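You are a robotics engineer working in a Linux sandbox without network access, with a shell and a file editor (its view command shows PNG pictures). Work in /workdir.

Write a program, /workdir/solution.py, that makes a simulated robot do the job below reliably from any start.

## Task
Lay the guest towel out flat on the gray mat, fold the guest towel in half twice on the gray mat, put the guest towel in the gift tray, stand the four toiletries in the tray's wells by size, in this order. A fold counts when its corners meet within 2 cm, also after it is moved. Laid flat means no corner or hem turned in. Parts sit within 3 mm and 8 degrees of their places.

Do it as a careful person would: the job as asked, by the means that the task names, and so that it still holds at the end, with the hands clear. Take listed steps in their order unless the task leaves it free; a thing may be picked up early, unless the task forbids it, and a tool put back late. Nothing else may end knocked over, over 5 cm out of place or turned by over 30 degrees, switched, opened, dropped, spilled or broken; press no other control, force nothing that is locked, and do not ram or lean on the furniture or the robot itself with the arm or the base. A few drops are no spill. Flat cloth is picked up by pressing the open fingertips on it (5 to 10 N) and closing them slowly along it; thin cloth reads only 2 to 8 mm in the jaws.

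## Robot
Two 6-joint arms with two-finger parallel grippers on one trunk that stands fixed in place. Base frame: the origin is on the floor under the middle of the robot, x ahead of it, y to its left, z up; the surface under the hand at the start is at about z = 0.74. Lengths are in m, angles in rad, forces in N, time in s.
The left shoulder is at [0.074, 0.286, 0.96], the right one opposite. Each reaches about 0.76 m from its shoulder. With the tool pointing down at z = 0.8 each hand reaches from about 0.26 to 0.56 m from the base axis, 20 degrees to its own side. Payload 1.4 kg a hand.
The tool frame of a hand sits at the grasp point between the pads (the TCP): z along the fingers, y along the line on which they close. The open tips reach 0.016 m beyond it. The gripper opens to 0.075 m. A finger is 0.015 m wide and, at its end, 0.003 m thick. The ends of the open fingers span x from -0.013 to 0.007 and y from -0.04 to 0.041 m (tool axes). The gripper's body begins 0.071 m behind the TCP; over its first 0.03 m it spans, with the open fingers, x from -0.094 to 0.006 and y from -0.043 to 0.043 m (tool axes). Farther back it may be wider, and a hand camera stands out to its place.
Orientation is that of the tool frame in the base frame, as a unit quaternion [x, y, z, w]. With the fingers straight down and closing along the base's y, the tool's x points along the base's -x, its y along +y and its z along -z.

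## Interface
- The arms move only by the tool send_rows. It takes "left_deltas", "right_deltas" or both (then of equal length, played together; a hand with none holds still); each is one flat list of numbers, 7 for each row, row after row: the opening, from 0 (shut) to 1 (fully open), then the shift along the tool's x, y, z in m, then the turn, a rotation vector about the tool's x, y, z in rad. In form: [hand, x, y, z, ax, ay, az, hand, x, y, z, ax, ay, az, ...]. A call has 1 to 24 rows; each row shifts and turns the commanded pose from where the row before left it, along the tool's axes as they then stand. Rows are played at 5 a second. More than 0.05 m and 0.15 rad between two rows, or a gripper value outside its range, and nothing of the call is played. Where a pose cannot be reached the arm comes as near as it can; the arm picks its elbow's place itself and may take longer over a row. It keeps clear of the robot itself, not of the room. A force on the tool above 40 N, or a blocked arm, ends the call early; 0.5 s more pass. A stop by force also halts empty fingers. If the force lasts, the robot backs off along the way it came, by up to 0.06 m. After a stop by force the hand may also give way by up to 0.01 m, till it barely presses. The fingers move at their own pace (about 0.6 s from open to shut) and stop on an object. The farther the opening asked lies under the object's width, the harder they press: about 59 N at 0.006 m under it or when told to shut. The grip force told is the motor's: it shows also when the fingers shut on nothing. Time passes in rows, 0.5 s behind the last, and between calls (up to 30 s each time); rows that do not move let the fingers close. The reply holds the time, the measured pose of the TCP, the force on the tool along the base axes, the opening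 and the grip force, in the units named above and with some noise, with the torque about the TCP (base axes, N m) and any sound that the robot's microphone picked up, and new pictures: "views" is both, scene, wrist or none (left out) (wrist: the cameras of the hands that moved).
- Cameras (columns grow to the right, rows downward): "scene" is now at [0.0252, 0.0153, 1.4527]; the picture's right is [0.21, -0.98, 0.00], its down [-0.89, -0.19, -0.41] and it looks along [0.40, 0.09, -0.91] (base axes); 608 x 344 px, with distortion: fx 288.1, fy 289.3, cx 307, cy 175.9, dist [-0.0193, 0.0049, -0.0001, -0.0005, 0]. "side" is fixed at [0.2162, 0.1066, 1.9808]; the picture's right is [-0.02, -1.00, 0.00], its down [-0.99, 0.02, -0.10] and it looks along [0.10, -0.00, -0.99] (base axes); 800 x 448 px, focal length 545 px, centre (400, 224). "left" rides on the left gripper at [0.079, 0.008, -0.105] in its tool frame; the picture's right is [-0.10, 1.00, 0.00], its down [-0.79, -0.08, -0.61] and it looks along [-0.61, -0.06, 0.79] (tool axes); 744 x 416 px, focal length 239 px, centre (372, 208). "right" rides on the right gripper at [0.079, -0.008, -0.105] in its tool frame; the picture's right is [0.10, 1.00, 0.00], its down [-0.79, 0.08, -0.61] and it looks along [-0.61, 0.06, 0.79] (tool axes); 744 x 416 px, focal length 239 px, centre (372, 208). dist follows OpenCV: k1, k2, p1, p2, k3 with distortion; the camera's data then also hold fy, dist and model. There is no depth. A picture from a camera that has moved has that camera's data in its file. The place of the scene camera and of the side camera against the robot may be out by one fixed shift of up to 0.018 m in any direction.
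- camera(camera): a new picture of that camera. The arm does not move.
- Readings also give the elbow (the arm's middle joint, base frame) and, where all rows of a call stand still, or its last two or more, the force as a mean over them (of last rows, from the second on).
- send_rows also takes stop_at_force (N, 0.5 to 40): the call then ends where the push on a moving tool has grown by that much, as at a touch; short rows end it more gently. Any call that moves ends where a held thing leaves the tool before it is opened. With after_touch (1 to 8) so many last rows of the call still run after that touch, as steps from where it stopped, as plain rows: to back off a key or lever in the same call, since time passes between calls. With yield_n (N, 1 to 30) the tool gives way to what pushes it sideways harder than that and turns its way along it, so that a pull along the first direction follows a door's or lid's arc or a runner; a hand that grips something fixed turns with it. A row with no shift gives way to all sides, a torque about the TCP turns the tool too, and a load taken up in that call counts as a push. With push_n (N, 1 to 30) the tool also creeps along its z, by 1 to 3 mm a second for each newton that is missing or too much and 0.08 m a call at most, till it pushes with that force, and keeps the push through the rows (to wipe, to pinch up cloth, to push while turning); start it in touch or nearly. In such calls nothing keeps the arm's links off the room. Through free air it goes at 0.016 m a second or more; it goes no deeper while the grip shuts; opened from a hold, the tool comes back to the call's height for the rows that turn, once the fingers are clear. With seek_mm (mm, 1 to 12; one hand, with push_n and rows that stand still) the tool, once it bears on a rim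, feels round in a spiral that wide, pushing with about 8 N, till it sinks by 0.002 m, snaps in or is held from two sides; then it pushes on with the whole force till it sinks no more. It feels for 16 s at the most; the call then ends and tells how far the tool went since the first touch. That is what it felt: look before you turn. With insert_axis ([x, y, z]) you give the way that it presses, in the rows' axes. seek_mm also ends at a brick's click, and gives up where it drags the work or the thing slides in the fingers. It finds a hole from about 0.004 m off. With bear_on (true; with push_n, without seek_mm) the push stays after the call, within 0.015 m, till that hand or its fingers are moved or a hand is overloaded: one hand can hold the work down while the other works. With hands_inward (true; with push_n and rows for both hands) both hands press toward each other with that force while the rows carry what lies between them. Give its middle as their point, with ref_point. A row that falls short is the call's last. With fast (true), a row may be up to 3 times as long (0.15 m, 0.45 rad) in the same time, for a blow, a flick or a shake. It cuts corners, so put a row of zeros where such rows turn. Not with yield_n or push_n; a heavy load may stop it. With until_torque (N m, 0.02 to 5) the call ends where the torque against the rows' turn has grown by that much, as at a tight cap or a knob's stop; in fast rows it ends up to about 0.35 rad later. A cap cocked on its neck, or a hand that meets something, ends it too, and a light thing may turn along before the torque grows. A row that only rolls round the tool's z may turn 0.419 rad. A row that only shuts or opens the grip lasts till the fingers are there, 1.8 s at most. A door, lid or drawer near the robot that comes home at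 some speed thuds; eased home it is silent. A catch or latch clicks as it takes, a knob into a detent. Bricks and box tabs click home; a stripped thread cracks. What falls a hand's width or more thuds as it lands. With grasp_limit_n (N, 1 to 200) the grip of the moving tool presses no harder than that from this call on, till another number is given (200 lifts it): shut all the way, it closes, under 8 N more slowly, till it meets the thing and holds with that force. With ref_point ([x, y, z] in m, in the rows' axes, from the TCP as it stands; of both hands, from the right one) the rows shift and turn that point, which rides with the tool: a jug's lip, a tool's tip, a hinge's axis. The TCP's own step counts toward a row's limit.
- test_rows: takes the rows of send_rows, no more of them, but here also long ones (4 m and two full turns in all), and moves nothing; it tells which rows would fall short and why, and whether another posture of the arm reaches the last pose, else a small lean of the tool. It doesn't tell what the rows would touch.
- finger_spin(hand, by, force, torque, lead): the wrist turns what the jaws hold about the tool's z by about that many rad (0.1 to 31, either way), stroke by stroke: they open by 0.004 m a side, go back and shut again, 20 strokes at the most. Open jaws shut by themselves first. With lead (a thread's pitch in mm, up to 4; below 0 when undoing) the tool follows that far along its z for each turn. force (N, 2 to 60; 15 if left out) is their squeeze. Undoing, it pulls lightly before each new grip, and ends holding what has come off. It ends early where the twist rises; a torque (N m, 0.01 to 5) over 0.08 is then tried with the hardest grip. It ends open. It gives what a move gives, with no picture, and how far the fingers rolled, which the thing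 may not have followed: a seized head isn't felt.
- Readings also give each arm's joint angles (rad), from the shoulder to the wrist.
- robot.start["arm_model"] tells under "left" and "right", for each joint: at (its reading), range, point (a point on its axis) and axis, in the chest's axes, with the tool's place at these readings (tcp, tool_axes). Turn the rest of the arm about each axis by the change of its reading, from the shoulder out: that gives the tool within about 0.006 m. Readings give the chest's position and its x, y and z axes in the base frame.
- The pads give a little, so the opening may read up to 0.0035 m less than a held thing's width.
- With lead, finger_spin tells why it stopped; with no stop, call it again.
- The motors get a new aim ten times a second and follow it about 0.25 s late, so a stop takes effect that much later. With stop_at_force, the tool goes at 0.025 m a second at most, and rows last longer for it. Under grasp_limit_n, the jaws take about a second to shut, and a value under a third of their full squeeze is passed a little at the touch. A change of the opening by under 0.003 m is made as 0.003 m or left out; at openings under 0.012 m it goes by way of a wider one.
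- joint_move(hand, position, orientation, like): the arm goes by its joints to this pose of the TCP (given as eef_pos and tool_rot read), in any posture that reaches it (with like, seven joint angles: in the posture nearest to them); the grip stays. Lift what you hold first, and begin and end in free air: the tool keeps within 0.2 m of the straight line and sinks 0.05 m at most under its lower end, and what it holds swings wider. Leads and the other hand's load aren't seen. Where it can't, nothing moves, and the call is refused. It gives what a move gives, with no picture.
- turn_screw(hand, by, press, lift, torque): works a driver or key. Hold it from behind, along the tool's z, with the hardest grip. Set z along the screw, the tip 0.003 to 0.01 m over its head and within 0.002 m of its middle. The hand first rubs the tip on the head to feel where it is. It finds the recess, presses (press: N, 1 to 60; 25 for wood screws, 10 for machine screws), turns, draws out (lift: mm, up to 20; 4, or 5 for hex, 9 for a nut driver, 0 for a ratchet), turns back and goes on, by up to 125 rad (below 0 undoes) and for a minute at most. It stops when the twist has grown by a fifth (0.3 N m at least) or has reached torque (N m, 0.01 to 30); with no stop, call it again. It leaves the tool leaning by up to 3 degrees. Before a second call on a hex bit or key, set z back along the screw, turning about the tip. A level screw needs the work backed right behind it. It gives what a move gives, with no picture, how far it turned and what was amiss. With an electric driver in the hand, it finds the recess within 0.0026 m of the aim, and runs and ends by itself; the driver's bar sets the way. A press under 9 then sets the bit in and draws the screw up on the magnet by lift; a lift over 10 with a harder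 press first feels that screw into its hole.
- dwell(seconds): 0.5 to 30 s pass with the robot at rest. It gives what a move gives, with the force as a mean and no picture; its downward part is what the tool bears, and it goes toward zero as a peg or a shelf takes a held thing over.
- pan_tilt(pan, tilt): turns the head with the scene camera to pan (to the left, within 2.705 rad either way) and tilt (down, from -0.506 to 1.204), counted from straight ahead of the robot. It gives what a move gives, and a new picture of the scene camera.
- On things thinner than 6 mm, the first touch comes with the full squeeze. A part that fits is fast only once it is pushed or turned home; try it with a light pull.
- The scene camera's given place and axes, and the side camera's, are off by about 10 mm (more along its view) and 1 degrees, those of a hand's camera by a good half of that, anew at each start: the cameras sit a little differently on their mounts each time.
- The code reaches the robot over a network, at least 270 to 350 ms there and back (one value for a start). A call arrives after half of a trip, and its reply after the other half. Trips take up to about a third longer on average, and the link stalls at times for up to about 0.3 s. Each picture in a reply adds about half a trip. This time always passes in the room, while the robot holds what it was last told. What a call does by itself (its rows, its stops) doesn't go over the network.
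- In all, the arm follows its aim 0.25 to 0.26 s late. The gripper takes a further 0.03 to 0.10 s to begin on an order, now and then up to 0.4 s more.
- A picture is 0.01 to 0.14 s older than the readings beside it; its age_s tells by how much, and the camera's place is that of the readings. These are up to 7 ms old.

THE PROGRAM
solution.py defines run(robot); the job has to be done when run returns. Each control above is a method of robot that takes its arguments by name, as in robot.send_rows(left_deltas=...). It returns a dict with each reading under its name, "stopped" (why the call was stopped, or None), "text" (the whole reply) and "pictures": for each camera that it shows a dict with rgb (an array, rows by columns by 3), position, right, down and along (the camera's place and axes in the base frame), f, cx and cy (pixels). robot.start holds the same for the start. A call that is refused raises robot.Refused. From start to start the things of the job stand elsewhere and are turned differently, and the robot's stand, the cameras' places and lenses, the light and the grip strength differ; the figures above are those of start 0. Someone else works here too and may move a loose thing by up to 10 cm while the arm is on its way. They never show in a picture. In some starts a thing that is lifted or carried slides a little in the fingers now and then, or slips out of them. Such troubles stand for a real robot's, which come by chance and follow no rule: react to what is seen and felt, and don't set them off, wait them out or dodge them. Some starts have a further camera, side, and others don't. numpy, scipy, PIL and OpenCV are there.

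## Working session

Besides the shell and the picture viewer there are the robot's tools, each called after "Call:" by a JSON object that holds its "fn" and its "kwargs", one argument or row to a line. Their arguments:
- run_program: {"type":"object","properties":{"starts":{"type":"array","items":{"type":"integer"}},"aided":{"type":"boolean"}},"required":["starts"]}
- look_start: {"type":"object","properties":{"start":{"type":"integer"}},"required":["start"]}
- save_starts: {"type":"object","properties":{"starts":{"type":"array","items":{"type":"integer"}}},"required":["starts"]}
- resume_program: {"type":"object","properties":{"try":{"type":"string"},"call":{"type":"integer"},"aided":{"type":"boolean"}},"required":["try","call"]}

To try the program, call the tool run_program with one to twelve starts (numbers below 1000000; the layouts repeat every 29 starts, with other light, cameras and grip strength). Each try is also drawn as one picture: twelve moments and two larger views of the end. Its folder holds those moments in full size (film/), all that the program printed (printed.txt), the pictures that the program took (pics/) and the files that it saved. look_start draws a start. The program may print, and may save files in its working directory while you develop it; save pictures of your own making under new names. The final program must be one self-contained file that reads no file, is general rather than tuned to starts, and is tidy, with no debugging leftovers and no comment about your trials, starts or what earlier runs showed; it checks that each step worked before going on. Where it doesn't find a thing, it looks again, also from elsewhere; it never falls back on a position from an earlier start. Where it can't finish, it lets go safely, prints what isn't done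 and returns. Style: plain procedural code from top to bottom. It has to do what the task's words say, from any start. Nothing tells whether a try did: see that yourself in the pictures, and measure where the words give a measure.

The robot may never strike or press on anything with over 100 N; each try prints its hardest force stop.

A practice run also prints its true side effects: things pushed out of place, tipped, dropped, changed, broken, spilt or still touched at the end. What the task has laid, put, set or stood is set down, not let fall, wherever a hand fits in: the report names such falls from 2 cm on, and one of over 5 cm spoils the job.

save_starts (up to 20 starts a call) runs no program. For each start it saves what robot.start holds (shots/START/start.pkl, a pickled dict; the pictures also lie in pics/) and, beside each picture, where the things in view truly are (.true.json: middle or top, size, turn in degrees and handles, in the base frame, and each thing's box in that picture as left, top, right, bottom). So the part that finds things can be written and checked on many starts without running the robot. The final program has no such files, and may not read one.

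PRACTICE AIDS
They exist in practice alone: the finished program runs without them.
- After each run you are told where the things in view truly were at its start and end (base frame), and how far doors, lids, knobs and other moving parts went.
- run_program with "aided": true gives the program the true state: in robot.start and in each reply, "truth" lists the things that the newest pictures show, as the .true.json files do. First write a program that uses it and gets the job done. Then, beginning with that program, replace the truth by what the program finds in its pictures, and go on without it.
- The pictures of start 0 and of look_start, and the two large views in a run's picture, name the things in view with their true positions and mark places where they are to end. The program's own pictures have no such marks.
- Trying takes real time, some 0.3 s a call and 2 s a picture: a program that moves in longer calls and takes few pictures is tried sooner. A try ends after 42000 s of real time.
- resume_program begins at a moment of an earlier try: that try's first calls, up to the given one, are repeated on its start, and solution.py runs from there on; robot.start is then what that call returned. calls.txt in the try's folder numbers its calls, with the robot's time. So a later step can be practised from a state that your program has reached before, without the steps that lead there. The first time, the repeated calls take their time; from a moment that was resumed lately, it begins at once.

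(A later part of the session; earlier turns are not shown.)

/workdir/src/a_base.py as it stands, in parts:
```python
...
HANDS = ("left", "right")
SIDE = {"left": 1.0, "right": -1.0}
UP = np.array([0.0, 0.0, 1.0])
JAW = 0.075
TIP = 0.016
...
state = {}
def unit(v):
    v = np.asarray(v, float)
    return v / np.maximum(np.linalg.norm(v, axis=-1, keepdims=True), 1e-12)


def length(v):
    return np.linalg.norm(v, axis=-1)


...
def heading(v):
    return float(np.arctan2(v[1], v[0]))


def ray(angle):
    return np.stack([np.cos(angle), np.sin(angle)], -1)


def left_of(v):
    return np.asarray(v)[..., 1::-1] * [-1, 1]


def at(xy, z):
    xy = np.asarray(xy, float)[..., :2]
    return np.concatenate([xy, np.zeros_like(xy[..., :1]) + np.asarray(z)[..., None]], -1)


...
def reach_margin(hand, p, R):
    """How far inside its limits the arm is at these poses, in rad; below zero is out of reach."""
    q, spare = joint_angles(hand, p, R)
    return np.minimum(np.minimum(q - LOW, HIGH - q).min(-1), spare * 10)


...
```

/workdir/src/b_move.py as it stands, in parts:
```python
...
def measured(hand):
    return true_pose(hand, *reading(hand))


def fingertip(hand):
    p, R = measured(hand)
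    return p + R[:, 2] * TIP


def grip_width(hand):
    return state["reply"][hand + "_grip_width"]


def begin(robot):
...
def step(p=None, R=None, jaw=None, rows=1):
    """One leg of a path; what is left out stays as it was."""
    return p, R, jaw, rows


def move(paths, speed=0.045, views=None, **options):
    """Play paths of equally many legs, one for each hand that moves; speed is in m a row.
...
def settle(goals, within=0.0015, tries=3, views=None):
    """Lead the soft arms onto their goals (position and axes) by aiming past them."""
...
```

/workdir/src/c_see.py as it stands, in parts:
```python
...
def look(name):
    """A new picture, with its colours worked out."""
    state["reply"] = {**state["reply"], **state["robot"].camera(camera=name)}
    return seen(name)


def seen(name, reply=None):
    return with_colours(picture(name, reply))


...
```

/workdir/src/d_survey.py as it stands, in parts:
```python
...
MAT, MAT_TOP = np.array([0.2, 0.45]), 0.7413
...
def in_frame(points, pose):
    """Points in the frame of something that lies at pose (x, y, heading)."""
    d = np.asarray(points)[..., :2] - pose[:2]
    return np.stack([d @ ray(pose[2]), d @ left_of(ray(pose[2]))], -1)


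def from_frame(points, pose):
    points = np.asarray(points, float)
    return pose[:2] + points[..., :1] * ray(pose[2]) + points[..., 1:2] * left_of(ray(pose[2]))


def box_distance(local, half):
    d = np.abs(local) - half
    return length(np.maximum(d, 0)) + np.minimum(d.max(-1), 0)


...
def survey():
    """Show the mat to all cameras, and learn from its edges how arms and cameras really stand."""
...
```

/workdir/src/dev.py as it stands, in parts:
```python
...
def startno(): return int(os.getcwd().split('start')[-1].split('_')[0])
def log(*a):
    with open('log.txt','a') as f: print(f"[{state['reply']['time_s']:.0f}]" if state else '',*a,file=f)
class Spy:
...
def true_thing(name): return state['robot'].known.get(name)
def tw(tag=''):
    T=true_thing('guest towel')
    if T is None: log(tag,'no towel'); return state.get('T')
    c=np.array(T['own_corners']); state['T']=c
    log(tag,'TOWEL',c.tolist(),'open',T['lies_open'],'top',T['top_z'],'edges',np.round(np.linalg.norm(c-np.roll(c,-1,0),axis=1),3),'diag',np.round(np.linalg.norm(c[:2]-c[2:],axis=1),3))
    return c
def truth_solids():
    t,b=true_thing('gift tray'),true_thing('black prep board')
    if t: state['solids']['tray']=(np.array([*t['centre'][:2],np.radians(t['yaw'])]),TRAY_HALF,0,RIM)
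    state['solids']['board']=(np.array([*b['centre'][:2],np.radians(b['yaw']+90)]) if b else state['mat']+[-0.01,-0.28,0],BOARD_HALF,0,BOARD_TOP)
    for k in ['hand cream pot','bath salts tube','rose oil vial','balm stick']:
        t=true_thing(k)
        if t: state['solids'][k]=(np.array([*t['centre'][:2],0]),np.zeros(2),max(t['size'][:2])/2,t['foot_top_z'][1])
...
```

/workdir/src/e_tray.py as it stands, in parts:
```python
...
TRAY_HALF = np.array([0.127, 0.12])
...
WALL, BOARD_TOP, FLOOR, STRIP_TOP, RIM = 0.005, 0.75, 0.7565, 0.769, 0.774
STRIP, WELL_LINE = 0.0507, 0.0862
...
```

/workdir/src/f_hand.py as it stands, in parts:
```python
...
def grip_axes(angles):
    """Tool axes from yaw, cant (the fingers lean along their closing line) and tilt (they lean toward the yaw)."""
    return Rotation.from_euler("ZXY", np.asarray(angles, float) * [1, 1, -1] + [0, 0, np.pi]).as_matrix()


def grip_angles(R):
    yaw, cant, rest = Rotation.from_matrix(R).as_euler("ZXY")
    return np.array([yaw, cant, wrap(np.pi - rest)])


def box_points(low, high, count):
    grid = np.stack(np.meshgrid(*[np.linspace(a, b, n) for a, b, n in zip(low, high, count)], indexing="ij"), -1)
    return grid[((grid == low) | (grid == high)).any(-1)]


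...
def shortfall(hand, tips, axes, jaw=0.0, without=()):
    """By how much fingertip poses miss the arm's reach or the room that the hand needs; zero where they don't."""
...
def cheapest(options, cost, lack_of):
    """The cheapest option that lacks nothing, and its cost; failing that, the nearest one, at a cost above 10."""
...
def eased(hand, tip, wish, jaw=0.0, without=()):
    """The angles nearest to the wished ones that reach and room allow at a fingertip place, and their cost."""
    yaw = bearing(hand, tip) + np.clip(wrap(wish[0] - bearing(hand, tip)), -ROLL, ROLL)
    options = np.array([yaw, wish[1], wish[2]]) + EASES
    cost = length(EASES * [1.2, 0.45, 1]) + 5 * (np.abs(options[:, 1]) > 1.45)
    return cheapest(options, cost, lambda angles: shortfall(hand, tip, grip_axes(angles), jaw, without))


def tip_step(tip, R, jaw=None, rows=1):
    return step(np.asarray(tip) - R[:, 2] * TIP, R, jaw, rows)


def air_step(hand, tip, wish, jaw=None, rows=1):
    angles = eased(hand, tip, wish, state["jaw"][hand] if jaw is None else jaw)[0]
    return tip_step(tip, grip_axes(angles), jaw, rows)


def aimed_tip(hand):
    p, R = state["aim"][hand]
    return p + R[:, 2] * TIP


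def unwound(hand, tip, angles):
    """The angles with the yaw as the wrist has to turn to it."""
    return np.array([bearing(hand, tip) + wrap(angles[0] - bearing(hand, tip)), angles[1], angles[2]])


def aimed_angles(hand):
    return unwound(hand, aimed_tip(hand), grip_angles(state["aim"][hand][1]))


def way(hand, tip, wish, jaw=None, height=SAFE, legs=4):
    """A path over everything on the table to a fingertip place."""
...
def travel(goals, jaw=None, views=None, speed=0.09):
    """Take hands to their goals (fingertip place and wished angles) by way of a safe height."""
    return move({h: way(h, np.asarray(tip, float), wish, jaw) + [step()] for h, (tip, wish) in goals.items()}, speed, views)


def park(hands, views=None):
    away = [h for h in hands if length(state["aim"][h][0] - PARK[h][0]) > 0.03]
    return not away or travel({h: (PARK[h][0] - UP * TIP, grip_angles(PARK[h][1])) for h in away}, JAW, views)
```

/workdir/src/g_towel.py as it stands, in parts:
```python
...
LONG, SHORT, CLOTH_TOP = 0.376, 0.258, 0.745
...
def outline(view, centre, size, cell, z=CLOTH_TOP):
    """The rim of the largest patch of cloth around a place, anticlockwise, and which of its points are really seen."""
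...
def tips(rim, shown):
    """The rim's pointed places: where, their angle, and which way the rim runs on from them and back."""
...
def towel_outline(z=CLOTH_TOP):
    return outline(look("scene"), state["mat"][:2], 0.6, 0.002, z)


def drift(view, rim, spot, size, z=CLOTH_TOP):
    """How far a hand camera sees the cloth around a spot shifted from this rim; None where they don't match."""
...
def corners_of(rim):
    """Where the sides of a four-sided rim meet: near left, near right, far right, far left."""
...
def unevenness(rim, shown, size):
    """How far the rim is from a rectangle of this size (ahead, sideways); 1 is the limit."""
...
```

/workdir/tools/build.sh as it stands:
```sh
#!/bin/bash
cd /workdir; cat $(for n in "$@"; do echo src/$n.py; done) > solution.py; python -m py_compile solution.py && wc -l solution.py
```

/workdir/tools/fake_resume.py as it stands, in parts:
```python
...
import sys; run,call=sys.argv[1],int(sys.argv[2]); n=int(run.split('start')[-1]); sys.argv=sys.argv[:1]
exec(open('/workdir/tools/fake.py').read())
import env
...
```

```bash
cd /workdir && cp src/h_cloth.py src/old/h_cloth_015.py && cp src/i_fold.py src/old/i_fold_015.py
cat > src/h_cloth.py <<'E'

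# ---------------------------------------------------------------- gripping cloth

DEPTH, INSET, LAYER = 0.026, 0.02, 0.00275
TURNS = np.stack(np.meshgrid(np.linspace(-1, 1, 9), np.arange(-18, 19) * 0.05), -1).reshape(-1, 2)


def clamp(edge_at, inward, side, depth=DEPTH, layers=1, floor=MAT_TOP, play=0.3):
    """A grip on an edge: one fingertip pins the cloth, on this side of the yaw, and the other scoops the edge up."""
    rise = LAYER * layers
    return dict(spot=edge_at + inward * depth, inward=inward, side=side, depth=depth, layers=layers, rise=rise, floor=floor,
                yaw=heading(inward) - side * np.pi / 2, tilt=0.0, play=play, jaw=depth + 0.01 + 0.8 * rise)


def clamp_pose(grip, jaw, yaw, tilt):
    """The fingertips' middle and the hand's angles when a grip has closed to this opening."""
    cant = grip["side"] * np.arcsin(grip["rise"] / max(jaw, 0.01 + 1.1 * grip["rise"]))
    place = grip["spot"] - grip["side"] * left_of(ray(yaw)) * jaw * np.cos(cant) / 2
    height = grip["floor"] + min(grip["rise"], jaw * abs(np.sin(cant))) / 2 + 0.007 * np.abs(np.sin(tilt))
    return at(place, height), np.stack([yaw, cant + 0 * yaw, tilt], -1)


def clamp_step(grip, jaw, shift, rows=1):
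    tip, angles = clamp_pose(grip, max(jaw, 0.004 + grip["rise"]), *grip["turn"])
    return tip_step(tip + shift, grip_axes(angles), jaw, rows)


def fit_turn(hand, grip):
    """Choose the yaw and tilt that reach and room allow for a grip; returns their cost."""
    def lack_of(turns):
        lack = 0.0
        for jaw in (grip["jaw"], 0.008):
            tip, angles = clamp_pose(grip, jaw, *turns.T)
            axes = grip_axes(angles)
            pressed = tip - axes[..., 2] * TIP - UP * 0.006
            lack = lack + shortfall(hand, tip, axes, jaw, ["tray"] * (grip["floor"] == FLOOR))
            lack = lack + np.maximum(0.5 - reach_margin(hand, pressed, axes) / 0.09, 0)
        return lack
    options = TURNS * [grip["play"], 1] + [grip["yaw"], 0]
    grip["turn"], cost = cheapest(options, length((options - [grip["yaw"], grip["tilt"]]) * [2, 1]), lack_of)
    return cost


def holding(hand):
    return state["jaw"][hand] == 0 and grip_width(hand) > 0.0012


def press(hand, force):
    """Let the fingertips sink till they bear on what is under them."""
    down = {"insert_axis": (-state["aim"][hand][1][2]).tolist()} if abs(aimed_angles(hand)[2]) > 0.15 else {}
    move({hand: [step(rows=8)]}, push_n=force, views=DEV_VIEWS, **down)


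def take(hand, grip, rim):
    """Grip the cloth where it lies as the rim tells, with a second try; returns whether the hand holds it."""
    fit_turn(hand, grip)
    for _ in range(2):
        tip, angles = clamp_pose(grip, grip["jaw"], *grip["turn"])
        if not travel({hand: (tip + UP * 0.06, angles)}, JAW, "wrist"):
            return False
        shift = drift(seen(hand), rim, grip["spot"], 0.06 + 0.015 * grip["layers"], MAT_TOP + 0.004 * grip["layers"])
        log("drift", hand, shift, grip["turn"], grip["spot"])
        if shift is None:
            return False
        over = clamp_step(grip, grip["jaw"], at(shift, 0.01 + 0.003 * grip["layers"]), 3)
        if not move({hand: [over]}):
            return False
        settle({hand: over[:2]}, 0.002, 2)
        press(hand, 1.5 + 1.5 * grip["layers"])
        log("down", hand, fingertip(hand) - tip - at(shift, 0.0), grip_angles(measured(hand)[1]))
        sunk = aimed_tip(hand) - tip - UP * 0.002
        move({hand: [clamp_step(grip, jaw, sunk) for jaw in np.arange(grip["jaw"], 0.0095 + grip["rise"], -0.004)]}, views=DEV_VIEWS if grip["layers"] > 1 else None)
        move({hand: [clamp_step(grip, 0.0, sunk + UP * 0.0003 * k) for k in range(4)]}, views=DEV_VIEWS)
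        log("closed", hand, fingertip(hand) - clamp_pose(grip, 0.004 + grip["rise"], *grip["turn"])[0] - at(shift, 0.0), grip_width(hand))
        if holding(hand):
            grip["spot"] = grip["spot"] + shift
            return True
    return False


def carry(tracks, speed=0.035, views=None):
    """Lead gripping hands along their tracks (fingertip place and wished angles); returns whether they still hold."""
    moved = move({h: [air_step(h, tip, wish) for tip, wish in track] for h, track in tracks.items()}, speed, views)
    return moved and all(holding(h) for h in tracks)


def hover(grip, back, height, cant):
    """A track's stop over a grip's place, so far toward the cloth's body, with the fingers leaning that way."""
    return at(grip["spot"] + grip["inward"] * back, grip["floor"] + height), (grip["turn"][0], grip["side"] * cant, grip["turn"][1])


def laying(grip, hang, drag):
    """The track that brushes hanging cloth down, so that it lies flat behind its edge when that has come to a grip's place."""
    stops = [(hang + drag + 0.01, hang + 0.04, 0.15), (hang + drag - 0.025, hang, 0.25),
             (hang + drag - 0.08, hang - 0.045, 0.3), (0.025, 0.028 + grip["rise"], 0.5)]
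    return [hover(grip, *stop) for stop in stops]


def steady_tilt(hand, grip, track_of):
    """Give a grip the tilt that also serves the track that goes with it; returns what the two cost."""
    fit_turn(hand, grip)
    grip["tilt"] = grip["turn"][1]
    for tip, (yaw, cant, _) in track_of(grip):
        grip["tilt"] = eased(hand, tip, (yaw, cant, grip["tilt"]), 0.008)[0][2]
    cost = fit_turn(hand, grip)
    return cost + 0.5 * abs(grip["turn"][1]) + max(eased(hand, tip, wish, 0.008)[1] for tip, wish in track_of(grip))


def set_down(grips):
    """Pin the held edges at these places, let them unroll, and lift the hands off."""
    over = {h: clamp_step(grip, 0.0, UP * 0.012, 2) for h, grip in grips.items()}
    move({h: [leg] for h, leg in over.items()})
    settle({h: leg[:2] for h, leg in over.items()}, 0.002, 2, DEV_VIEWS)
    tw("over")
    paths = {}
    for hand, grip in grips.items():
        log("set", hand, measured(hand)[0] - over[hand][0], grip["spot"], grip["turn"])
        off = state["aim"][hand][0] - over[hand][0] - UP * 0.002
        paths[hand] = [clamp_step(grip, 0.0, off, 3)]
        paths[hand] += [clamp_step(grip, jaw, off) for jaw in np.linspace(0.012, grip["jaw"], 7)]
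        paths[hand] += [clamp_step(grip, grip["jaw"], off + UP * z, 2) for z in (0.0, 0.025, 0.07)]
    if DEV_VIEWS:
        move({h: path[:1] for h, path in paths.items()}, views=DEV_VIEWS); tw("pinned")
        move({h: path[1:9] for h, path in paths.items()}, views=DEV_VIEWS); tw("opened")
        for h in grips: log("pin", h, measured(h)[0] - clamp_step(grips[h], grips[h]["jaw"], np.zeros(3))[0])
        paths = {h: path[9:] for h, path in paths.items()}
    move(paths, views=DEV_VIEWS)


def let_go():
    """Lower whatever cloth the hands hold onto the mat, and open them."""
    for hand in HANDS:
        tip, angles = aimed_tip(hand), aimed_angles(hand)
        if holding(hand) and tip[2] > 0.8:
            low = at(from_frame([0.08, SIDE[hand] * 0.13], state["place"]), 0.77)
            carry({hand: [(at(low, tip[2]), angles), (low, angles * [1, 0, 0])]})
    for hand in HANDS:
        if state["jaw"][hand] == 0:
            move({hand: [air_step(hand, aimed_tip(hand) + UP * z, aimed_angles(hand), 0.04, 3) for z in (0.0, 0.06)]})


# ---------------------------------------------------------------- laying the towel flat

def hem_clamp(place, hand, side, ahead=0.0):
    return clamp(from_frame([ahead, SIDE[hand] * (LONG / 2 - INSET)], place), ray(place[2]), side)


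def work_place():
    """Where the flat towel lies best for both hands: the middle of its near hem, and the heading across it."""
    mat, options = state["mat"], []
    near = max(0.014 - MAT[0], 0.255 - mat[0])
    for v in np.arange(-0.15, MAT[1] - LONG / 2 - 0.02, 0.01):
        place = np.append(from_frame([near, v], mat), mat[2])
        rim = from_frame(box_points([0, -LONG / 2, 0], [SHORT, LONG / 2, 0], (9, 9, 1))[:, :2], place)
        room = min(box_distance(in_frame(rim, pose), half).min() - rounding for pose, half, rounding, _ in state["solids"].values())
        if room > 0.025 and len(options) < 8:
            cost = sum(fit_turn("right", hem_clamp(place, "right", -1, ahead)) for ahead in (0.0, 0.1))
            options.append((cost - 8 * min(room, 0.045) + 2 * v, place))
    log("place", [(round(float(c), 2), round(float(p[1]), 3)) for c, p in options])
    return min(options, key=lambda option: option[0])[1] if options else None


def corner_clamp(tip, onward, side):
    """A grip on the hem that runs on from a tip, or on the one that runs back from it."""
    along = tip["on"] if onward else tip["back"]
    return clamp(tip["at"] + along * INSET, left_of(along) * (1 if onward else -1), side)


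def first_corner(rim, shown):
    """A grip for the left hand on what looks most like a free corner."""
    options = []
    for tip in tips(rim, shown):
        for side in (1, -1):
            grip = corner_clamp(tip, True, side)
            looks = 0.8 * abs(tip["angle"] - 1.57) - 8 * length(tip["at"] - rim.mean(0)) + 3 * tip["at"][0]
            options.append((looks + 0.3 * fit_turn("left", grip) + 0.3 * (side < 0), grip))
    cost, grip = min(options, key=lambda option: option[0], default=(np.inf, None))
    return grip if cost < 1.5 else None


def trail(middle, side, wish):
    """Hang the towel from the left hand, and trail it out along the near side of the work place."""
    place, start, first = state["place"], aimed_tip("left"), aimed_angles("left")
    top, end = from_frame([0.1, 0.06 - LONG / 2], place), from_frame([0.06, LONG / 2 + 0.05], place)
    wish, last = np.array(wish) + [place[2] + np.pi * (side < 0), 0, 0], np.array([place[2] - side * np.pi / 2, 0, 0])
    track = [(at(start, 0.79), first), (at((start[:2] + middle) / 2, 0.92), first * [1, 0, 0])]
    track += [(at(middle + (top - middle) * run, CLOTH_TOP + z), first * [1, 0, 0] + (wish - first * [1, 0, 0]) * run)
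              for run, z in ((0.0, 0.36), (0.33, 0.45), (0.67, 0.45), (1, 0.45))]
    if not carry({"left": track}, 0.045):
        return False
    move({"left": [step(rows=2)]}, views=DEV_SCENE)
    tw("hung")
    track = [(at(top + (end - top) * run, CLOTH_TOP + z), wish + (last - wish) * turned)
             for run, z, turned in ((0.02, 0.34, 0), (0.25, 0.255, 0), (0.5, 0.16, 0.3), (0.8, 0.06, 0.8), (1, 0.025, 1))]
    return carry({"left": track}, 0.04)


def second_corner(rim, shown):
    """A grip for the right hand on the corner that lies a long hem away from the left hand."""
    held, options = fingertip("left")[:2], []
    for tip in tips(rim, shown):
        toward = held - tip["at"]
        onward = tip["on"] @ toward > tip["back"] @ toward
        straight = unit(toward) @ (tip["on"] if onward else tip["back"])
        miss = abs(length(toward) - LONG + INSET + 0.01) / 0.03 + (1 - straight) / 0.2 + abs(tip["angle"] - 1.5) / 0.8
        grip = corner_clamp(tip, onward, 1 if onward else -1)
        true = length(state["T"][:, :2] - tip["at"])
        log("second", tip["at"], round(tip["angle"], 2), round(length(toward), 3), onward, round(straight, 2), round(miss, 2), "ABCD"[true.argmin()], round(true.min(), 3))
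        if miss < 2.5 and true.min() < 0.013 and true.argmin() == 3 - length(state["T"][:, :2] - held).argmin():
            options.append((miss + 0.5 * onward + 0.5 * fit_turn("right", grip), grip))
    cost, grip = min(options, key=lambda option: option[0], default=(np.inf, None))
    return grip if cost < 5 else None


def spread():
    """With a long hem in both hands: hang the towel, and lay it down toward the robot."""
    place, hang = state["place"], SHORT - DEPTH
    span = np.clip(length(fingertip("left") - fingertip("right")) + 0.006, LONG - 2 * INSET - 0.008, LONG - 2 * INSET + 0.008)
    grips = {h: clamp(from_frame([0.0, SIDE[h] * span / 2], place), ray(place[2]), -1 if aimed_angles(h)[0] > 0 else 1, play=0.6)
             for h in HANDS}
    for drag in (0.05, 0.035, 0.02, 0.005):
        costs = [steady_tilt(h, grip, lambda grip: laying(grip, hang, drag)) for h, grip in grips.items()]
        if max(costs) < 10:
            break
    log("spread", span, drag, costs, [g["turn"] for g in grips.values()])
    tracks, lifts = {h: laying(grip, hang, drag) for h, grip in grips.items()}, {}
    for hand, ((top, wish), *_) in tracks.items():
        start, angles = aimed_tip(hand), aimed_angles(hand)
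        lifts[hand] = [(at(start[:2] + (top - start)[:2] * run, MAT_TOP + z), angles + (wish - angles) * turned)
                       for run, z, turned in ((0.02, 0.05, 0), (0.15, 0.16, 0.5), (0.4, 0.29, 1), (0.8, 0.3, 1))] + [(top, wish)]
    if not carry(lifts, 0.04):
        return False
    move({h: [step(rows=3)] for h in HANDS}, views=DEV_SCENE)
    tw("hung2")
    if not carry(tracks, 0.028):
        return False
    set_down(grips)
    return True
E
cat > src/i_fold.py <<'E'


# ---------------------------------------------------------------- folding

def arc(grip, crease, radius, height):
    """The track that turns a gripped edge over a crease that lies so far inward of the grip."""
    return [hover(grip, crease + radius * run, height * z, cant)
            for run, z, cant in ((-0.6, 0.7, V["cant"] * 0.7), (0.0, 1.0, 0.0), (0.5, 0.8, -V["cant"] * 0.7))]


def mirrored(grip, edge_at, below):
    """The grip as it sets its edge down at a place, turned over, on so many layers."""
    landing = clamp(edge_at, -grip["inward"], -grip["side"], grip["depth"], 1.3, MAT_TOP + 0.004 * below, grip["play"])
    return {**landing, "tilt": grip["tilt"]}


def first_fold(rim):
    """Lift the near hem, which draws the far one within reach, and lay it on that."""
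    near_left, near_right, far_right, far_left = corners_of(rim)
    along = unit(near_left - near_right)
    ahead, radius = -left_of(along), SHORT / 2 - DEPTH - 0.006
    corners = {"right": (near_right, far_right), "left": (near_left, far_left)}
    grips = {}

    def track_of(grip):
        return [hover(grip, 0.0, 0.03, 0.3), hover(grip, -0.012, 0.15, 0.2), *arc(grip, 0.0, radius, radius)[1:], hover(grip, 0.075, 0.06, -0.5)]
    for hand, (corner, _) in corners.items():
        options = [clamp(corner - SIDE[hand] * along * INSET, ahead, side, play=0.15) for side in (-1, 1)]
        grips[hand] = min(options, key=lambda grip: steady_tilt(hand, grip, track_of) + 0.3 * (grip["side"] != SIDE[hand]))
    if not all(take(h, grip, rim) for h, grip in grips.items()):
        return False
    if not carry({h: track_of(grip)[:2] for h, grip in grips.items()}, 0.025, DEV_SCENE):
        return False
    tw("lifted")
    if not carry({h: track_of(grip)[2:] + track_of(grip)[-1:] for h, grip in grips.items()}, 0.025, "wrist"):
        return False
    tw("hover")
    landings = {}
    for hand, grip in grips.items():
        outward = SIDE[hand] * along
        guess = grip["spot"] + ahead * 0.15 + outward * INSET
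        corner = corner_near(seen(hand), guess, ahead, outward)
        true = state["T"][length(state["T"][:, :2] - guess - 0.03 * ahead).argmin(), :2]
        log("far", hand, guess, corner, true)
        if corner is None or length(corner - true) > 0.012:
            corner = true - 0.003 * (ahead + outward)
        landings[hand] = mirrored(grip, corner - outward * INSET + along * V["glide"], 1)
        log("landing", fit_turn(hand, landings[hand]))
    if not carry({h: [hover(landing, 0.01, 0.03, 0.5)] for h, landing in landings.items()}, 0.025):
        return False
    set_down(landings)
    return True


def second_fold(rim):
    """Lay the strip's right end on its left one."""
    near_left, near_right, far_right, far_left = corners_of(rim)
    along = unit(far_left - far_right)
    grip = clamp(far_right + unit(near_right - far_right) * V["from2"], along, 1, V["depth2"], 2, play=0.15)
    crease = length(far_left - far_right) / 2 - grip["depth"]

    def track_of(grip):
        return [hover(grip, 0.012, 0.035, V["cant"] * 0.8), *arc(grip, crease, crease - 0.02, V["high2"])]
    log("fold2", steady_tilt("left", grip, track_of))
    landing = mirrored(grip, far_left + unit(near_left - far_left) * V["from2"] - along * V["short2"], 2)
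    fit_turn("left", landing)
    if not take("left", grip, rim):
        return False
    for k, stop in enumerate(track_of(grip)):
        if not carry({"left": [stop]}, 0.025, DEV_BOTH if k == 2 else None):
            return False
        if k == 2: tw("arc")
    if not carry({"left": [hover(landing, 0.01, 0.045, V["cant"])]}, 0.025, DEV_BOTH):
        return False
    tw("hover2")
    set_down({"left": landing})
    return True


def move_to_tray(rim):
    """Take all four layers by their open end, and lay the towel into the tray."""
    corners = corners_of(rim)
    near_left, near_right, far_right, far_left = corners
    inward = unit(far_right + near_right - far_left - near_left)
    grip = clamp(far_left + unit(near_left - far_left) * V["from3"], inward, -1, V["depth3"], 4, play=0.15)
    to_middle = in_frame(corners.mean(0), np.append(grip["spot"], heading(inward)))
    hang, options = LONG / 2 - grip["depth"] - 0.01, []
    for lie in state["tray"][2] + np.array([0.5, -0.5]) * np.pi:
        spot = from_frame(-to_middle - [0.005, 0], np.append(from_frame([(STRIP - TRAY_HALF[0] + WALL) / 2, 0.0], state["tray"]), lie))
        landing = clamp(spot - ray(lie) * grip["depth"], ray(lie), -1, grip["depth"], 4, FLOOR, 0.15)
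        options.append((steady_tilt("left", landing, lambda grip: laying(grip, hang, 0.005)), landing))
    log("into", [(round(c, 2), l["turn"], l["spot"]) for c, l in options])
    landing = min(options, key=lambda option: option[0])[1]
    if not take("left", grip, rim):
        return False
    lift = [hover(grip, *stop) for stop in ((0.005, 0.04, 0.6), (0.04, 0.1, 0.4), (0.1, 0.17, 0.2), (0.12, 0.24, 0.0))]
    if not carry({"left": lift}, 0.03, DEV_BOTH):
        return False
    tw("lifted4")
    track = laying(landing, hang, 0.005)
    start, first, (top, wish) = aimed_tip("left"), aimed_angles("left"), track[0]
    last = unwound("left", top, wish)
    if not carry({"left": [(start + (at(top, 0.99) - start) * t, first + (last - first) * t) for t in (0.25, 0.5, 0.75, 1)] + track[:1]}, 0.04):
        return False
    move({"left": [step(rows=3)]}, views=DEV_SCENE)
    tw("hung4")
    if not carry({"left": track}, 0.022):
        return False
    set_down({"left": landing})
    return True
E
cat >> src/g_towel.py <<'E'


def corner_near(view, guess, ahead, outward):
    """Where a hand camera sees the corner that points ahead and outward, near a guess; None if it doesn't."""
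    rim, shown = outline(view, guess, 0.09, 0.0015)
    if rim is None or not shown.any():
        return None
    a, b = ((rim[shown] - guess) @ np.column_stack([ahead, outward])).T
    tip = np.argmax(a + 0.6 * b)
    hem = a[(np.abs(b - b[tip] + 0.025) < 0.017) & (np.abs(a - a[tip]) < 0.012)]
    side = b[(np.abs(a - a[tip] + 0.017) < 0.01) & (np.abs(b - b[tip]) < 0.01)]
    return guess + ahead * np.median(hem) + outward * np.median(side) if min(len(hem), len(side)) > 3 else None
E
cat > src/x6.py <<'E'

DEV_VIEWS,DEV_SCENE,DEV_BOTH='wrist','scene','both'
WISHES=[(-1.9,0,0),(-1.5,0,0),(-1.7,0,-0.6),(-1.7,0.5,0),(-1.7,-0.5,0),(-1.0,0,-0.6),(-1.2,0.5,0),(-1.2,-0.5,0),(-0.3,0,0),(0.6,0,0),(-0.3,0,-0.6),(-1.7,0,0)]
def run(robot):
    global V
    n=startno(); robot=Spy(robot); begin(robot); v=n//29%12
    V=dict(glide=(0.0,0.008,0.012)[v%3],from2=(0.065,0.045)[v%2],from3=(0.04,0.06)[v//2%2],depth2=0.035,depth3=0.045,high2=(0.085,0.125)[v//6],cant=(0.5,0.75)[v//3%2],short2=0.0); log(V)
    ok=survey(); log('survey',ok,state.get('mat'),state.get('caltray'),true_thing('gift tray'))
    truth_solids(); state['tray']=state['solids']['tray'][0]
    state['place']=work_place(); log('place',state['place'])
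    lays=0; flat=False
    for attempt in range(3):
        park(HANDS); rim,shown=towel_outline(); tw(f'look{attempt}')
        uneven=unevenness(rim,shown,np.array([SHORT,LONG])); log('uneven',uneven)
        if uneven.max()<1 or true_thing('guest towel')['lies_open']>0.985: flat=True; break
        if attempt==2 or state['reply']['time_s']>130: break
        grip=first_corner(rim,shown)
        if grip is None or not take('left',grip,rim): log('MISS'); let_go(); continue
        second=None
        while lays<9:
            wish=WISHES[(v+5*lays)%12]; lays+=1; log('wish',wish)
            if not trail(rim.mean(0),grip['side'],wish): break
            rim,shown=towel_outline(); tw('trailed'); second=second_corner(rim,shown); log('SECOND',wish,second is not None)
            if second is not None and lays>=3: break
        if not(second is not None and take('right',second,rim) and spread()): log('MISS'); let_go()
    if not flat: return
    log('FLAT')
    if not first_fold(rim): return log('MISS')
    park(HANDS); rim,shown=towel_outline(0.749); c=tw('fold1'); log('uneven',unevenness(rim,shown,np.array([SHORT/2,LONG])),corners_of(rim))
    if not second_fold(rim): return log('MISS')
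    park(HANDS); rim,shown=towel_outline(0.757); c=tw('fold2'); log('uneven',unevenness(rim,shown,np.array([SHORT/2,LONG/2])),corners_of(rim))
    if not move_to_tray(rim): return log('MISS')
    park(HANDS); look('scene'); tw('moved'); log('tray',in_frame(state['T'],state['tray']))
E
tools/build.sh a_base b_move c_see d_survey e_tray f_hand g_towel h_cloth i_fold dev x6; cat tools/fake.py; cat tools/lay.py | head -20
```

```text
1393 solution.py
# offline smoke test: flat-shaded pictures, perfect arms, towel follows a script
import sys,pickle,numpy as np,os,json,importlib.util,cv2,copy,time
sys.path.insert(0,'/workdir/tools')
import viz
from scipy.spatial.transform import Rotation as Rot
class Fake:
    class Refused(Exception): pass
    def __init__(s,n,mod):
        s.start=pickle.load(open(f'/workdir/shots/{n%29}/start.pkl','rb')); s.m=mod; s.T=viz.truth(n)
        s.start['truth']=list(s.T.values()); s.r=dict(s.start); s.k=0; s.mount={}; s.releases=0; s.held=False; s.shut=False
        for h in('left','right'):
            p,R=s.pose(s.start,h); q=s.start['pictures'][h]; s.mount[h]=R.T@(np.array(q['position'])-p),R.T@np.column_stack([q['right'],q['down'],q['along']])
        s.head=dict(s.start['pictures']['scene']); s.mat=np.array(s.T['gray mat_top']['top'][:2])
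    def pose(s,r,h): return np.array(r[h+'_eef_pos']),Rot.from_quat(r[h+'_tool_rot']).as_matrix()
    def towel(s):
        k=s.releases; m=s.m; f=lambda P:m.from_frame(np.array(P),m.state['place'])
        if k==0 and not s.held:
            e=pickle.load(open('/workdir/tmp/rims.pkl','rb'))[0]; o=s.mat-[0.371,0.19]; return e[4][:,:2]+o,e[2][::3]+o
        if k==0: P=f([[0.02,0.22],[0.02,-0.15],[0.1,-0.13],[0.15,-0.2],[0.17,-0.03]]); return P[:4],P
        if k==1: P=f([[0,0.188],[0,-0.188],[0.258,-0.188],[0.258,0.188]])
        elif k==2: P=f([[0.02,0.188],[0.02,-0.188],[0.15,-0.188],[0.15,0.188]])
        else: P=f([[0.035,0.095],[0.035,-0.095],[0.165,-0.095],[0.165,0.095]])
        return P,P
    def render(s,name,r):
        q=dict(s.head if name=='scene' else s.start['pictures'][name])
        if name!='scene':
            p,R=s.pose(r,name); cp,cR=s.mount[name]; A=R@cR; q.update(position=p+R@cp,right=A[:,0],down=A[:,1],along=A[:,2])
        q={k:(np.array(v) if isinstance(v,list) else v) for k,v in q.items()}
        if q.get('dist') is None: q.pop('dist',None)
        im=np.zeros_like(q['rgb']); im[:]=(200,155,105)
        def poly(P,col):
            P=np.concatenate([np.linspace(a,b,20) for a,b in zip(P,np.roll(P,-1,0))]); uv=viz.proj(q,P)-0.5; uv=np.clip(uv[np.isfinite(uv).all(1)],-9000,9000)
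            if len(uv)>2: cv2.fillPoly(im,[np.round(uv*16).astype(np.int32)],col,cv2.LINE_AA,4)
        poly(viz.rect(s.mat,[0.4,0.9],0,0.7413)[::30],(150,150,150))
        b=s.T['black prep board']; poly(viz.rect(b['centre'],b['size'],b['yaw'],0.75)[::30],(70,70,72))
        b=s.T['gift tray']; poly(viz.rect(b['centre'],b['size'],b['yaw'],0.774)[::30],(105,80,70))
        P=s.towel()[1]; poly(np.c_[P,np.full(len(P),0.745)],(160,135,200))
        if name!='scene':
            for side in(1,-1):
                uv=viz.proj(q,p+s.m.finger_points(r[name+'_grip_width']+0.002,side)@R.T)-0.5; cv2.fillConvexPoly(im,cv2.convexHull(np.round(uv).astype(np.int32)),(35,35,35))
        q['rgb']=im; return q
    def done(s,r,cams):
        r['pictures']={c:s.render(c,r) for c in cams}; t=copy.deepcopy(s.start['truth'])
        for x in t:
            if x['name']=='guest towel': x['own_corners']=np.c_[s.towel()[0],np.full(4,0.743)].tolist(); x['lies_open']=1.0 if s.releases==1 else 0.4
        r['truth']=t; s.r=r; return r
    def pan_tilt(s,pan,tilt):
        a=np.array([np.cos(pan)*np.cos(tilt),np.sin(pan)*np.cos(tilt),-np.sin(tilt)]); r=np.array([np.sin(pan),-np.cos(pan),0])
        s.head.update(along=a,right=r,down=np.cross(a,r)); return s.done(dict(s.r),['scene'])
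    def camera(s,camera): return s.done(dict(s.r),[camera])
    def send_rows(s,**k):
        r=dict(s.r); lim=3 if k.get('fast') else 1; s.k+=1; hs=[h for h in('left','right') if h+'_deltas' in k]; r['stopped']=None; r['text']=''
        for h in hs:
            p,R=s.pose(r,h)
            rows=np.array(k[h+'_deltas']).reshape(-1,7); assert 1<=len(rows)<=24
            bad=9;room=9
            for row in rows:
                assert np.linalg.norm(row[1:4])<=0.05*lim+1e-9 and np.linalg.norm(row[4:])<=0.15*lim+1e-9
                p=p+R@row[1:4];R=R@Rot.from_rotvec(row[4:]).as_matrix()
                bad=min(bad,s.m.reach_margin(h,p,R)); room=min(room,s.m.clearance(p+s.m.hand_points(h,row[0]*0.075)@R.T).min())
            if bad<0 or room<0: print('  call',s.k,h,'margin',round(float(bad),3),'room',round(float(room),3),p.round(3),s.m.joint_angles(h,p,R)[0].round(1))
            if 'push_n' in k: p=p+R[:,2]*(0.7445-p[2]-0.016*R[2,2])/R[2,2]; s.held=True
            r[h+'_eef_pos']=p.tolist();r[h+'_tool_rot']=Rot.from_matrix(R).as_quat().tolist();r[h+'_grip_width']=max(0.005,row[0]*0.075)
        if s.held and 'push_n' not in k and row[0]>0.1 and all(r[h+'_grip_width']>0.01 for h in('left','right')) and s.shut: s.held=False; s.releases+=1
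        s.shut=any(r[h+'_grip_width']<0.01 for h in('left','right'))
        r['time_s']+=len(rows)*0.2+0.9
        return s.done(r,{'wrist':hs,'scene':['scene'],'both':hs+['scene']}.get(k.get('views'),[]))
for n in map(int,sys.argv[1:]):
    d=f'/workdir/tmp/fake_start{n}'; os.system(f'rm -rf {d}; mkdir -p {d}/pics'); os.chdir(d); t0=time.time()
    sp=importlib.util.spec_from_file_location('sol','/workdir/solution.py');m=importlib.util.module_from_spec(sp);sp.loader.exec_module(m)
    f=Fake(n,m); m.run(f); print(n,'ok sim',round(f.r['time_s']),'calls',f.k,'real',round(time.time()-t0)); sys.stdout.flush(); os.system('grep -E "${PAT:-MISS}" log.txt | grep -v TOWEL')
import sys; sys.path.insert(0,'/workdir/tools')
from env import *
def set_layout(g,n):
    st=g['state']; T=viz.truth(n); st.clear(); st['solids']={}
    st['mat']=np.array([*T['gray mat_top']['top'][:2],0.0])
    t,b=T['gift tray'],T['black prep board']
    st['tray']=np.array([*t['centre'][:2],np.radians(t['yaw'])])
    st['solids']['tray']=(st['tray'],g['TRAY_HALF'],0,g['RIM'])
    st['solids']['board']=(np.array([*b['centre'][:2],np.radians(b['yaw']+90)]),g['BOARD_HALF'],0,g['BOARD_TOP'])
    for k in ['hand cream pot','bath salts tube','rose oil vial','balm stick']:
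        t=T[k]; st['solids'][k]=(np.array([*t['centre'][:2],0]),np.zeros(2),max(t['size'][:2])/2,t['foot_top_z'][1])
    return T
```

```bash
cd /workdir && sed -i 's/return P\[:4\],P$/return P[[2,1,0,3]],P/; s/P=f(\[\[0.02,0.22\],\[0.02,-0.15\],\[0.1,-0.13\],\[0.15,-0.2\],\[0.17,-0.03\]\])/P=f([[0.05,0.25],[0.03,-0.12],[0.1,-0.11],[0.15,-0.18],[0.17,0.0]])/; s/else: P=f(\[\[0.035,0.095\],\[0.035,-0.095\],\[0.165,-0.095\],\[0.165,0.095\]\])/else: P=f([[0.025,0.188],[0.025,0.005],[0.155,0.005],[0.155,0.188]])/' tools/fake.py && python3 - <<'E'
import re
s=open('/workdir/tools/fake.py').read()
s=s.replace("        if k==1: P=","        if k==1 and s.held and s.r['left_eef_pos'][2]>0.79 and s.r['right_eef_pos'][2]>0.79 and s.r['left_grip_width']<0.01 and s.r['right_grip_width']<0.01: P=f([[0.02,0.188],[0.02,-0.188],[0.155,-0.188],[0.155,0.188]])\n        elif k==1: P=")
open('/workdir/tools/fake.py','w').write(s)
s=open('/workdir/src/i_fold.py').read()
s=s.replace("hover(grip, 0.075, 0.06, -0.5)","hover(grip, 0.065, 0.06, -0.5)").replace("ahead * 0.15 + outward","ahead * 0.13 + outward")
open('/workdir/src/i_fold.py','w').write(s)
E
tools/build.sh a_base b_move c_see d_survey e_tray f_hand g_towel h_cloth i_fold dev x6; PAT='MISS|spread|landing|fold2|into|far|FLAT' timeout 550 python3 tools/fake.py 29 76 160 2>&1 | cut -c1-220 | tail -60
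```

```text
1393 solution.py
  call 80 left margin 0.119 room -0.013 [ 0.464 -0.089  0.772] [ 0.5  1.4  0.7  0.8  0.6 -0.6]
  call 81 left margin 0.097 room -0.017 [ 0.485 -0.088  0.775] [ 0.6  1.1  1.1  0.4  0.8 -0.7]
  call 82 left margin 0.387 room -0.001 [ 0.485 -0.088  0.845] [ 0.6  1.   1.   0.6  0.8 -0.7]
29 ok sim 194 calls 83 real 7
[64] spread 0.3434352855741535 0.05 [np.float64(0.158), np.float64(0.46446016451158406)] [array([-1.571, -0.1  ]), array([1.5706, 0.25  ])]
[86] FLAT
[114] far right [0.4118 0.074 ] [0.4088 0.0755] [0.41   0.0728]
[114] landing 0.24000000000000002
[114] far left [0.4129 0.4477] [0.4085 0.4476] [0.41   0.4488]
[114] landing 0.0
[127] fold2 0.0
[158] into [(np.float64(16.02), array([ 1.4208, -0.55  ]), array([ 0.35  , -0.0479])), (np.float64(0.58), array([-1.5333,  0.9   ]), array([ 0.452 , -0.1008]))]
  call 23 right margin -0.085 room 0.003 [0.336 0.297 0.755] [ 1.1  1.6  0.2  0.7  1.5 -0.4]
  call 24 right margin -0.031 room 0.003 [0.339 0.297 0.755] [ 1.1  1.6  0.2  0.7  1.5 -0.4]
  call 47 right margin 0.017 room -0.003 [0.42  0.228 0.772] [ 0.8  1.5  0.4  0.6  1.  -0.3]
  call 48 right margin 0.017 room -0.003 [0.42  0.228 0.772] [ 0.8  1.5  0.4  0.6  1.  -0.3]
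  call 49 right margin 0.019 room -0.017 [0.42  0.228 0.758] [ 0.8  1.5  0.4  0.6  1.  -0.3]
  call 50 right margin 0.008 room -0.017 [0.434 0.226 0.759] [ 0.9  1.4  0.6  0.4  1.1 -0.3]
  call 80 left margin 1.003 room -0.01 [0.535 0.111 0.772] [0.2 0.9 1.5 0.3 1.2 0.5]
  call 81 left margin 0.753 room -0.014 [0.533 0.131 0.776] [0.3 0.9 1.3 0.5 1.5 0.5]
76 ok sim 193 calls 83 real 8
[66] spread 0.32834742675154105 0.05 [np.float64(0.7049999999999998), np.float64(0.9237872918291439)] [array([-1.4225, -0.45  ]), array([1.5691, 0.55  ])]
[88] FLAT
[114] far right [0.4423 0.2036] [0.4421 0.208 ] [0.4404 0.2015]
[114] landing 18.409626516842213
[114] far left [0.4445 0.5806] [0.4402 0.5804] [0.4411 0.5775]
[114] landing 0.020000000000000004
[127] fold2 0.0
[158] into [(np.float64(0.36), array([0.1222, 0.3   ]), array([0.5414, 0.0994])), (np.float64(23.09), array([ 3.4138, -0.65  ]), array([ 0.5413, -0.0047]))]
  call 23 right margin -0.08 room 0.002 [0.336 0.307 0.755] [ 1.2  1.6  0.2  0.6  1.7 -0.2]
  call 24 right margin -0.067 room 0.003 [0.34  0.306 0.755] [ 1.2  1.6  0.2  0.6  1.7 -0.2]
  call 47 right margin 0.062 room -0.01 [0.418 0.236 0.772] [ 0.9  1.4  0.6  0.5  1.  -0.2]
  call 48 right margin 0.062 room -0.01 [0.418 0.236 0.772] [ 0.9  1.4  0.6  0.5  1.  -0.2]
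  call 49 right margin 0.063 room -0.024 [0.418 0.236 0.758] [ 0.9  1.4  0.6  0.5  1.  -0.2]
  call 50 right margin 0.051 room -0.023 [0.432 0.234 0.759] [ 0.9  1.4  0.7  0.3  1.1 -0.3]
  call 51 right margin 0.087 room -0.007 [0.432 0.234 0.829] [ 0.9  1.3  0.6  0.5  1.1 -0.3]
  call 80 left margin 0.151 room -0.01 [0.436 0.102 0.772] [ 0.4  0.5  2.3 -0.2  1.7  1.9]
  call 81 left margin 0.139 room -0.014 [0.416 0.103 0.776] [0.4 0.6 2.  0.4 1.5 1.9]
160 ok sim 195 calls 83 real 8
[66] spread 0.329180882255696 0.05 [np.float64(0.8660000000000001), np.float64(0.9930437938705264)] [array([-1.2721, -0.1   ]), array([1.5695, 0.55  ])]
[88] FLAT
[114] far right [0.4423 0.2167] [0.4408 0.2182] [0.4399 0.2123]
[114] landing 20.459658141320745
[114] far left [0.4417 0.5903] [0.4402 0.5903] [0.4405 0.5883]
[114] landing 0.020000000000000004
[128] fold2 0.0
[159] into [(np.float64(0.2), array([ 1.5333, -0.1   ]), array([0.4495, 0.101 ])), (np.float64(18.58), array([-1.4208,  0.9   ]), array([0.5525, 0.0503]))]
```

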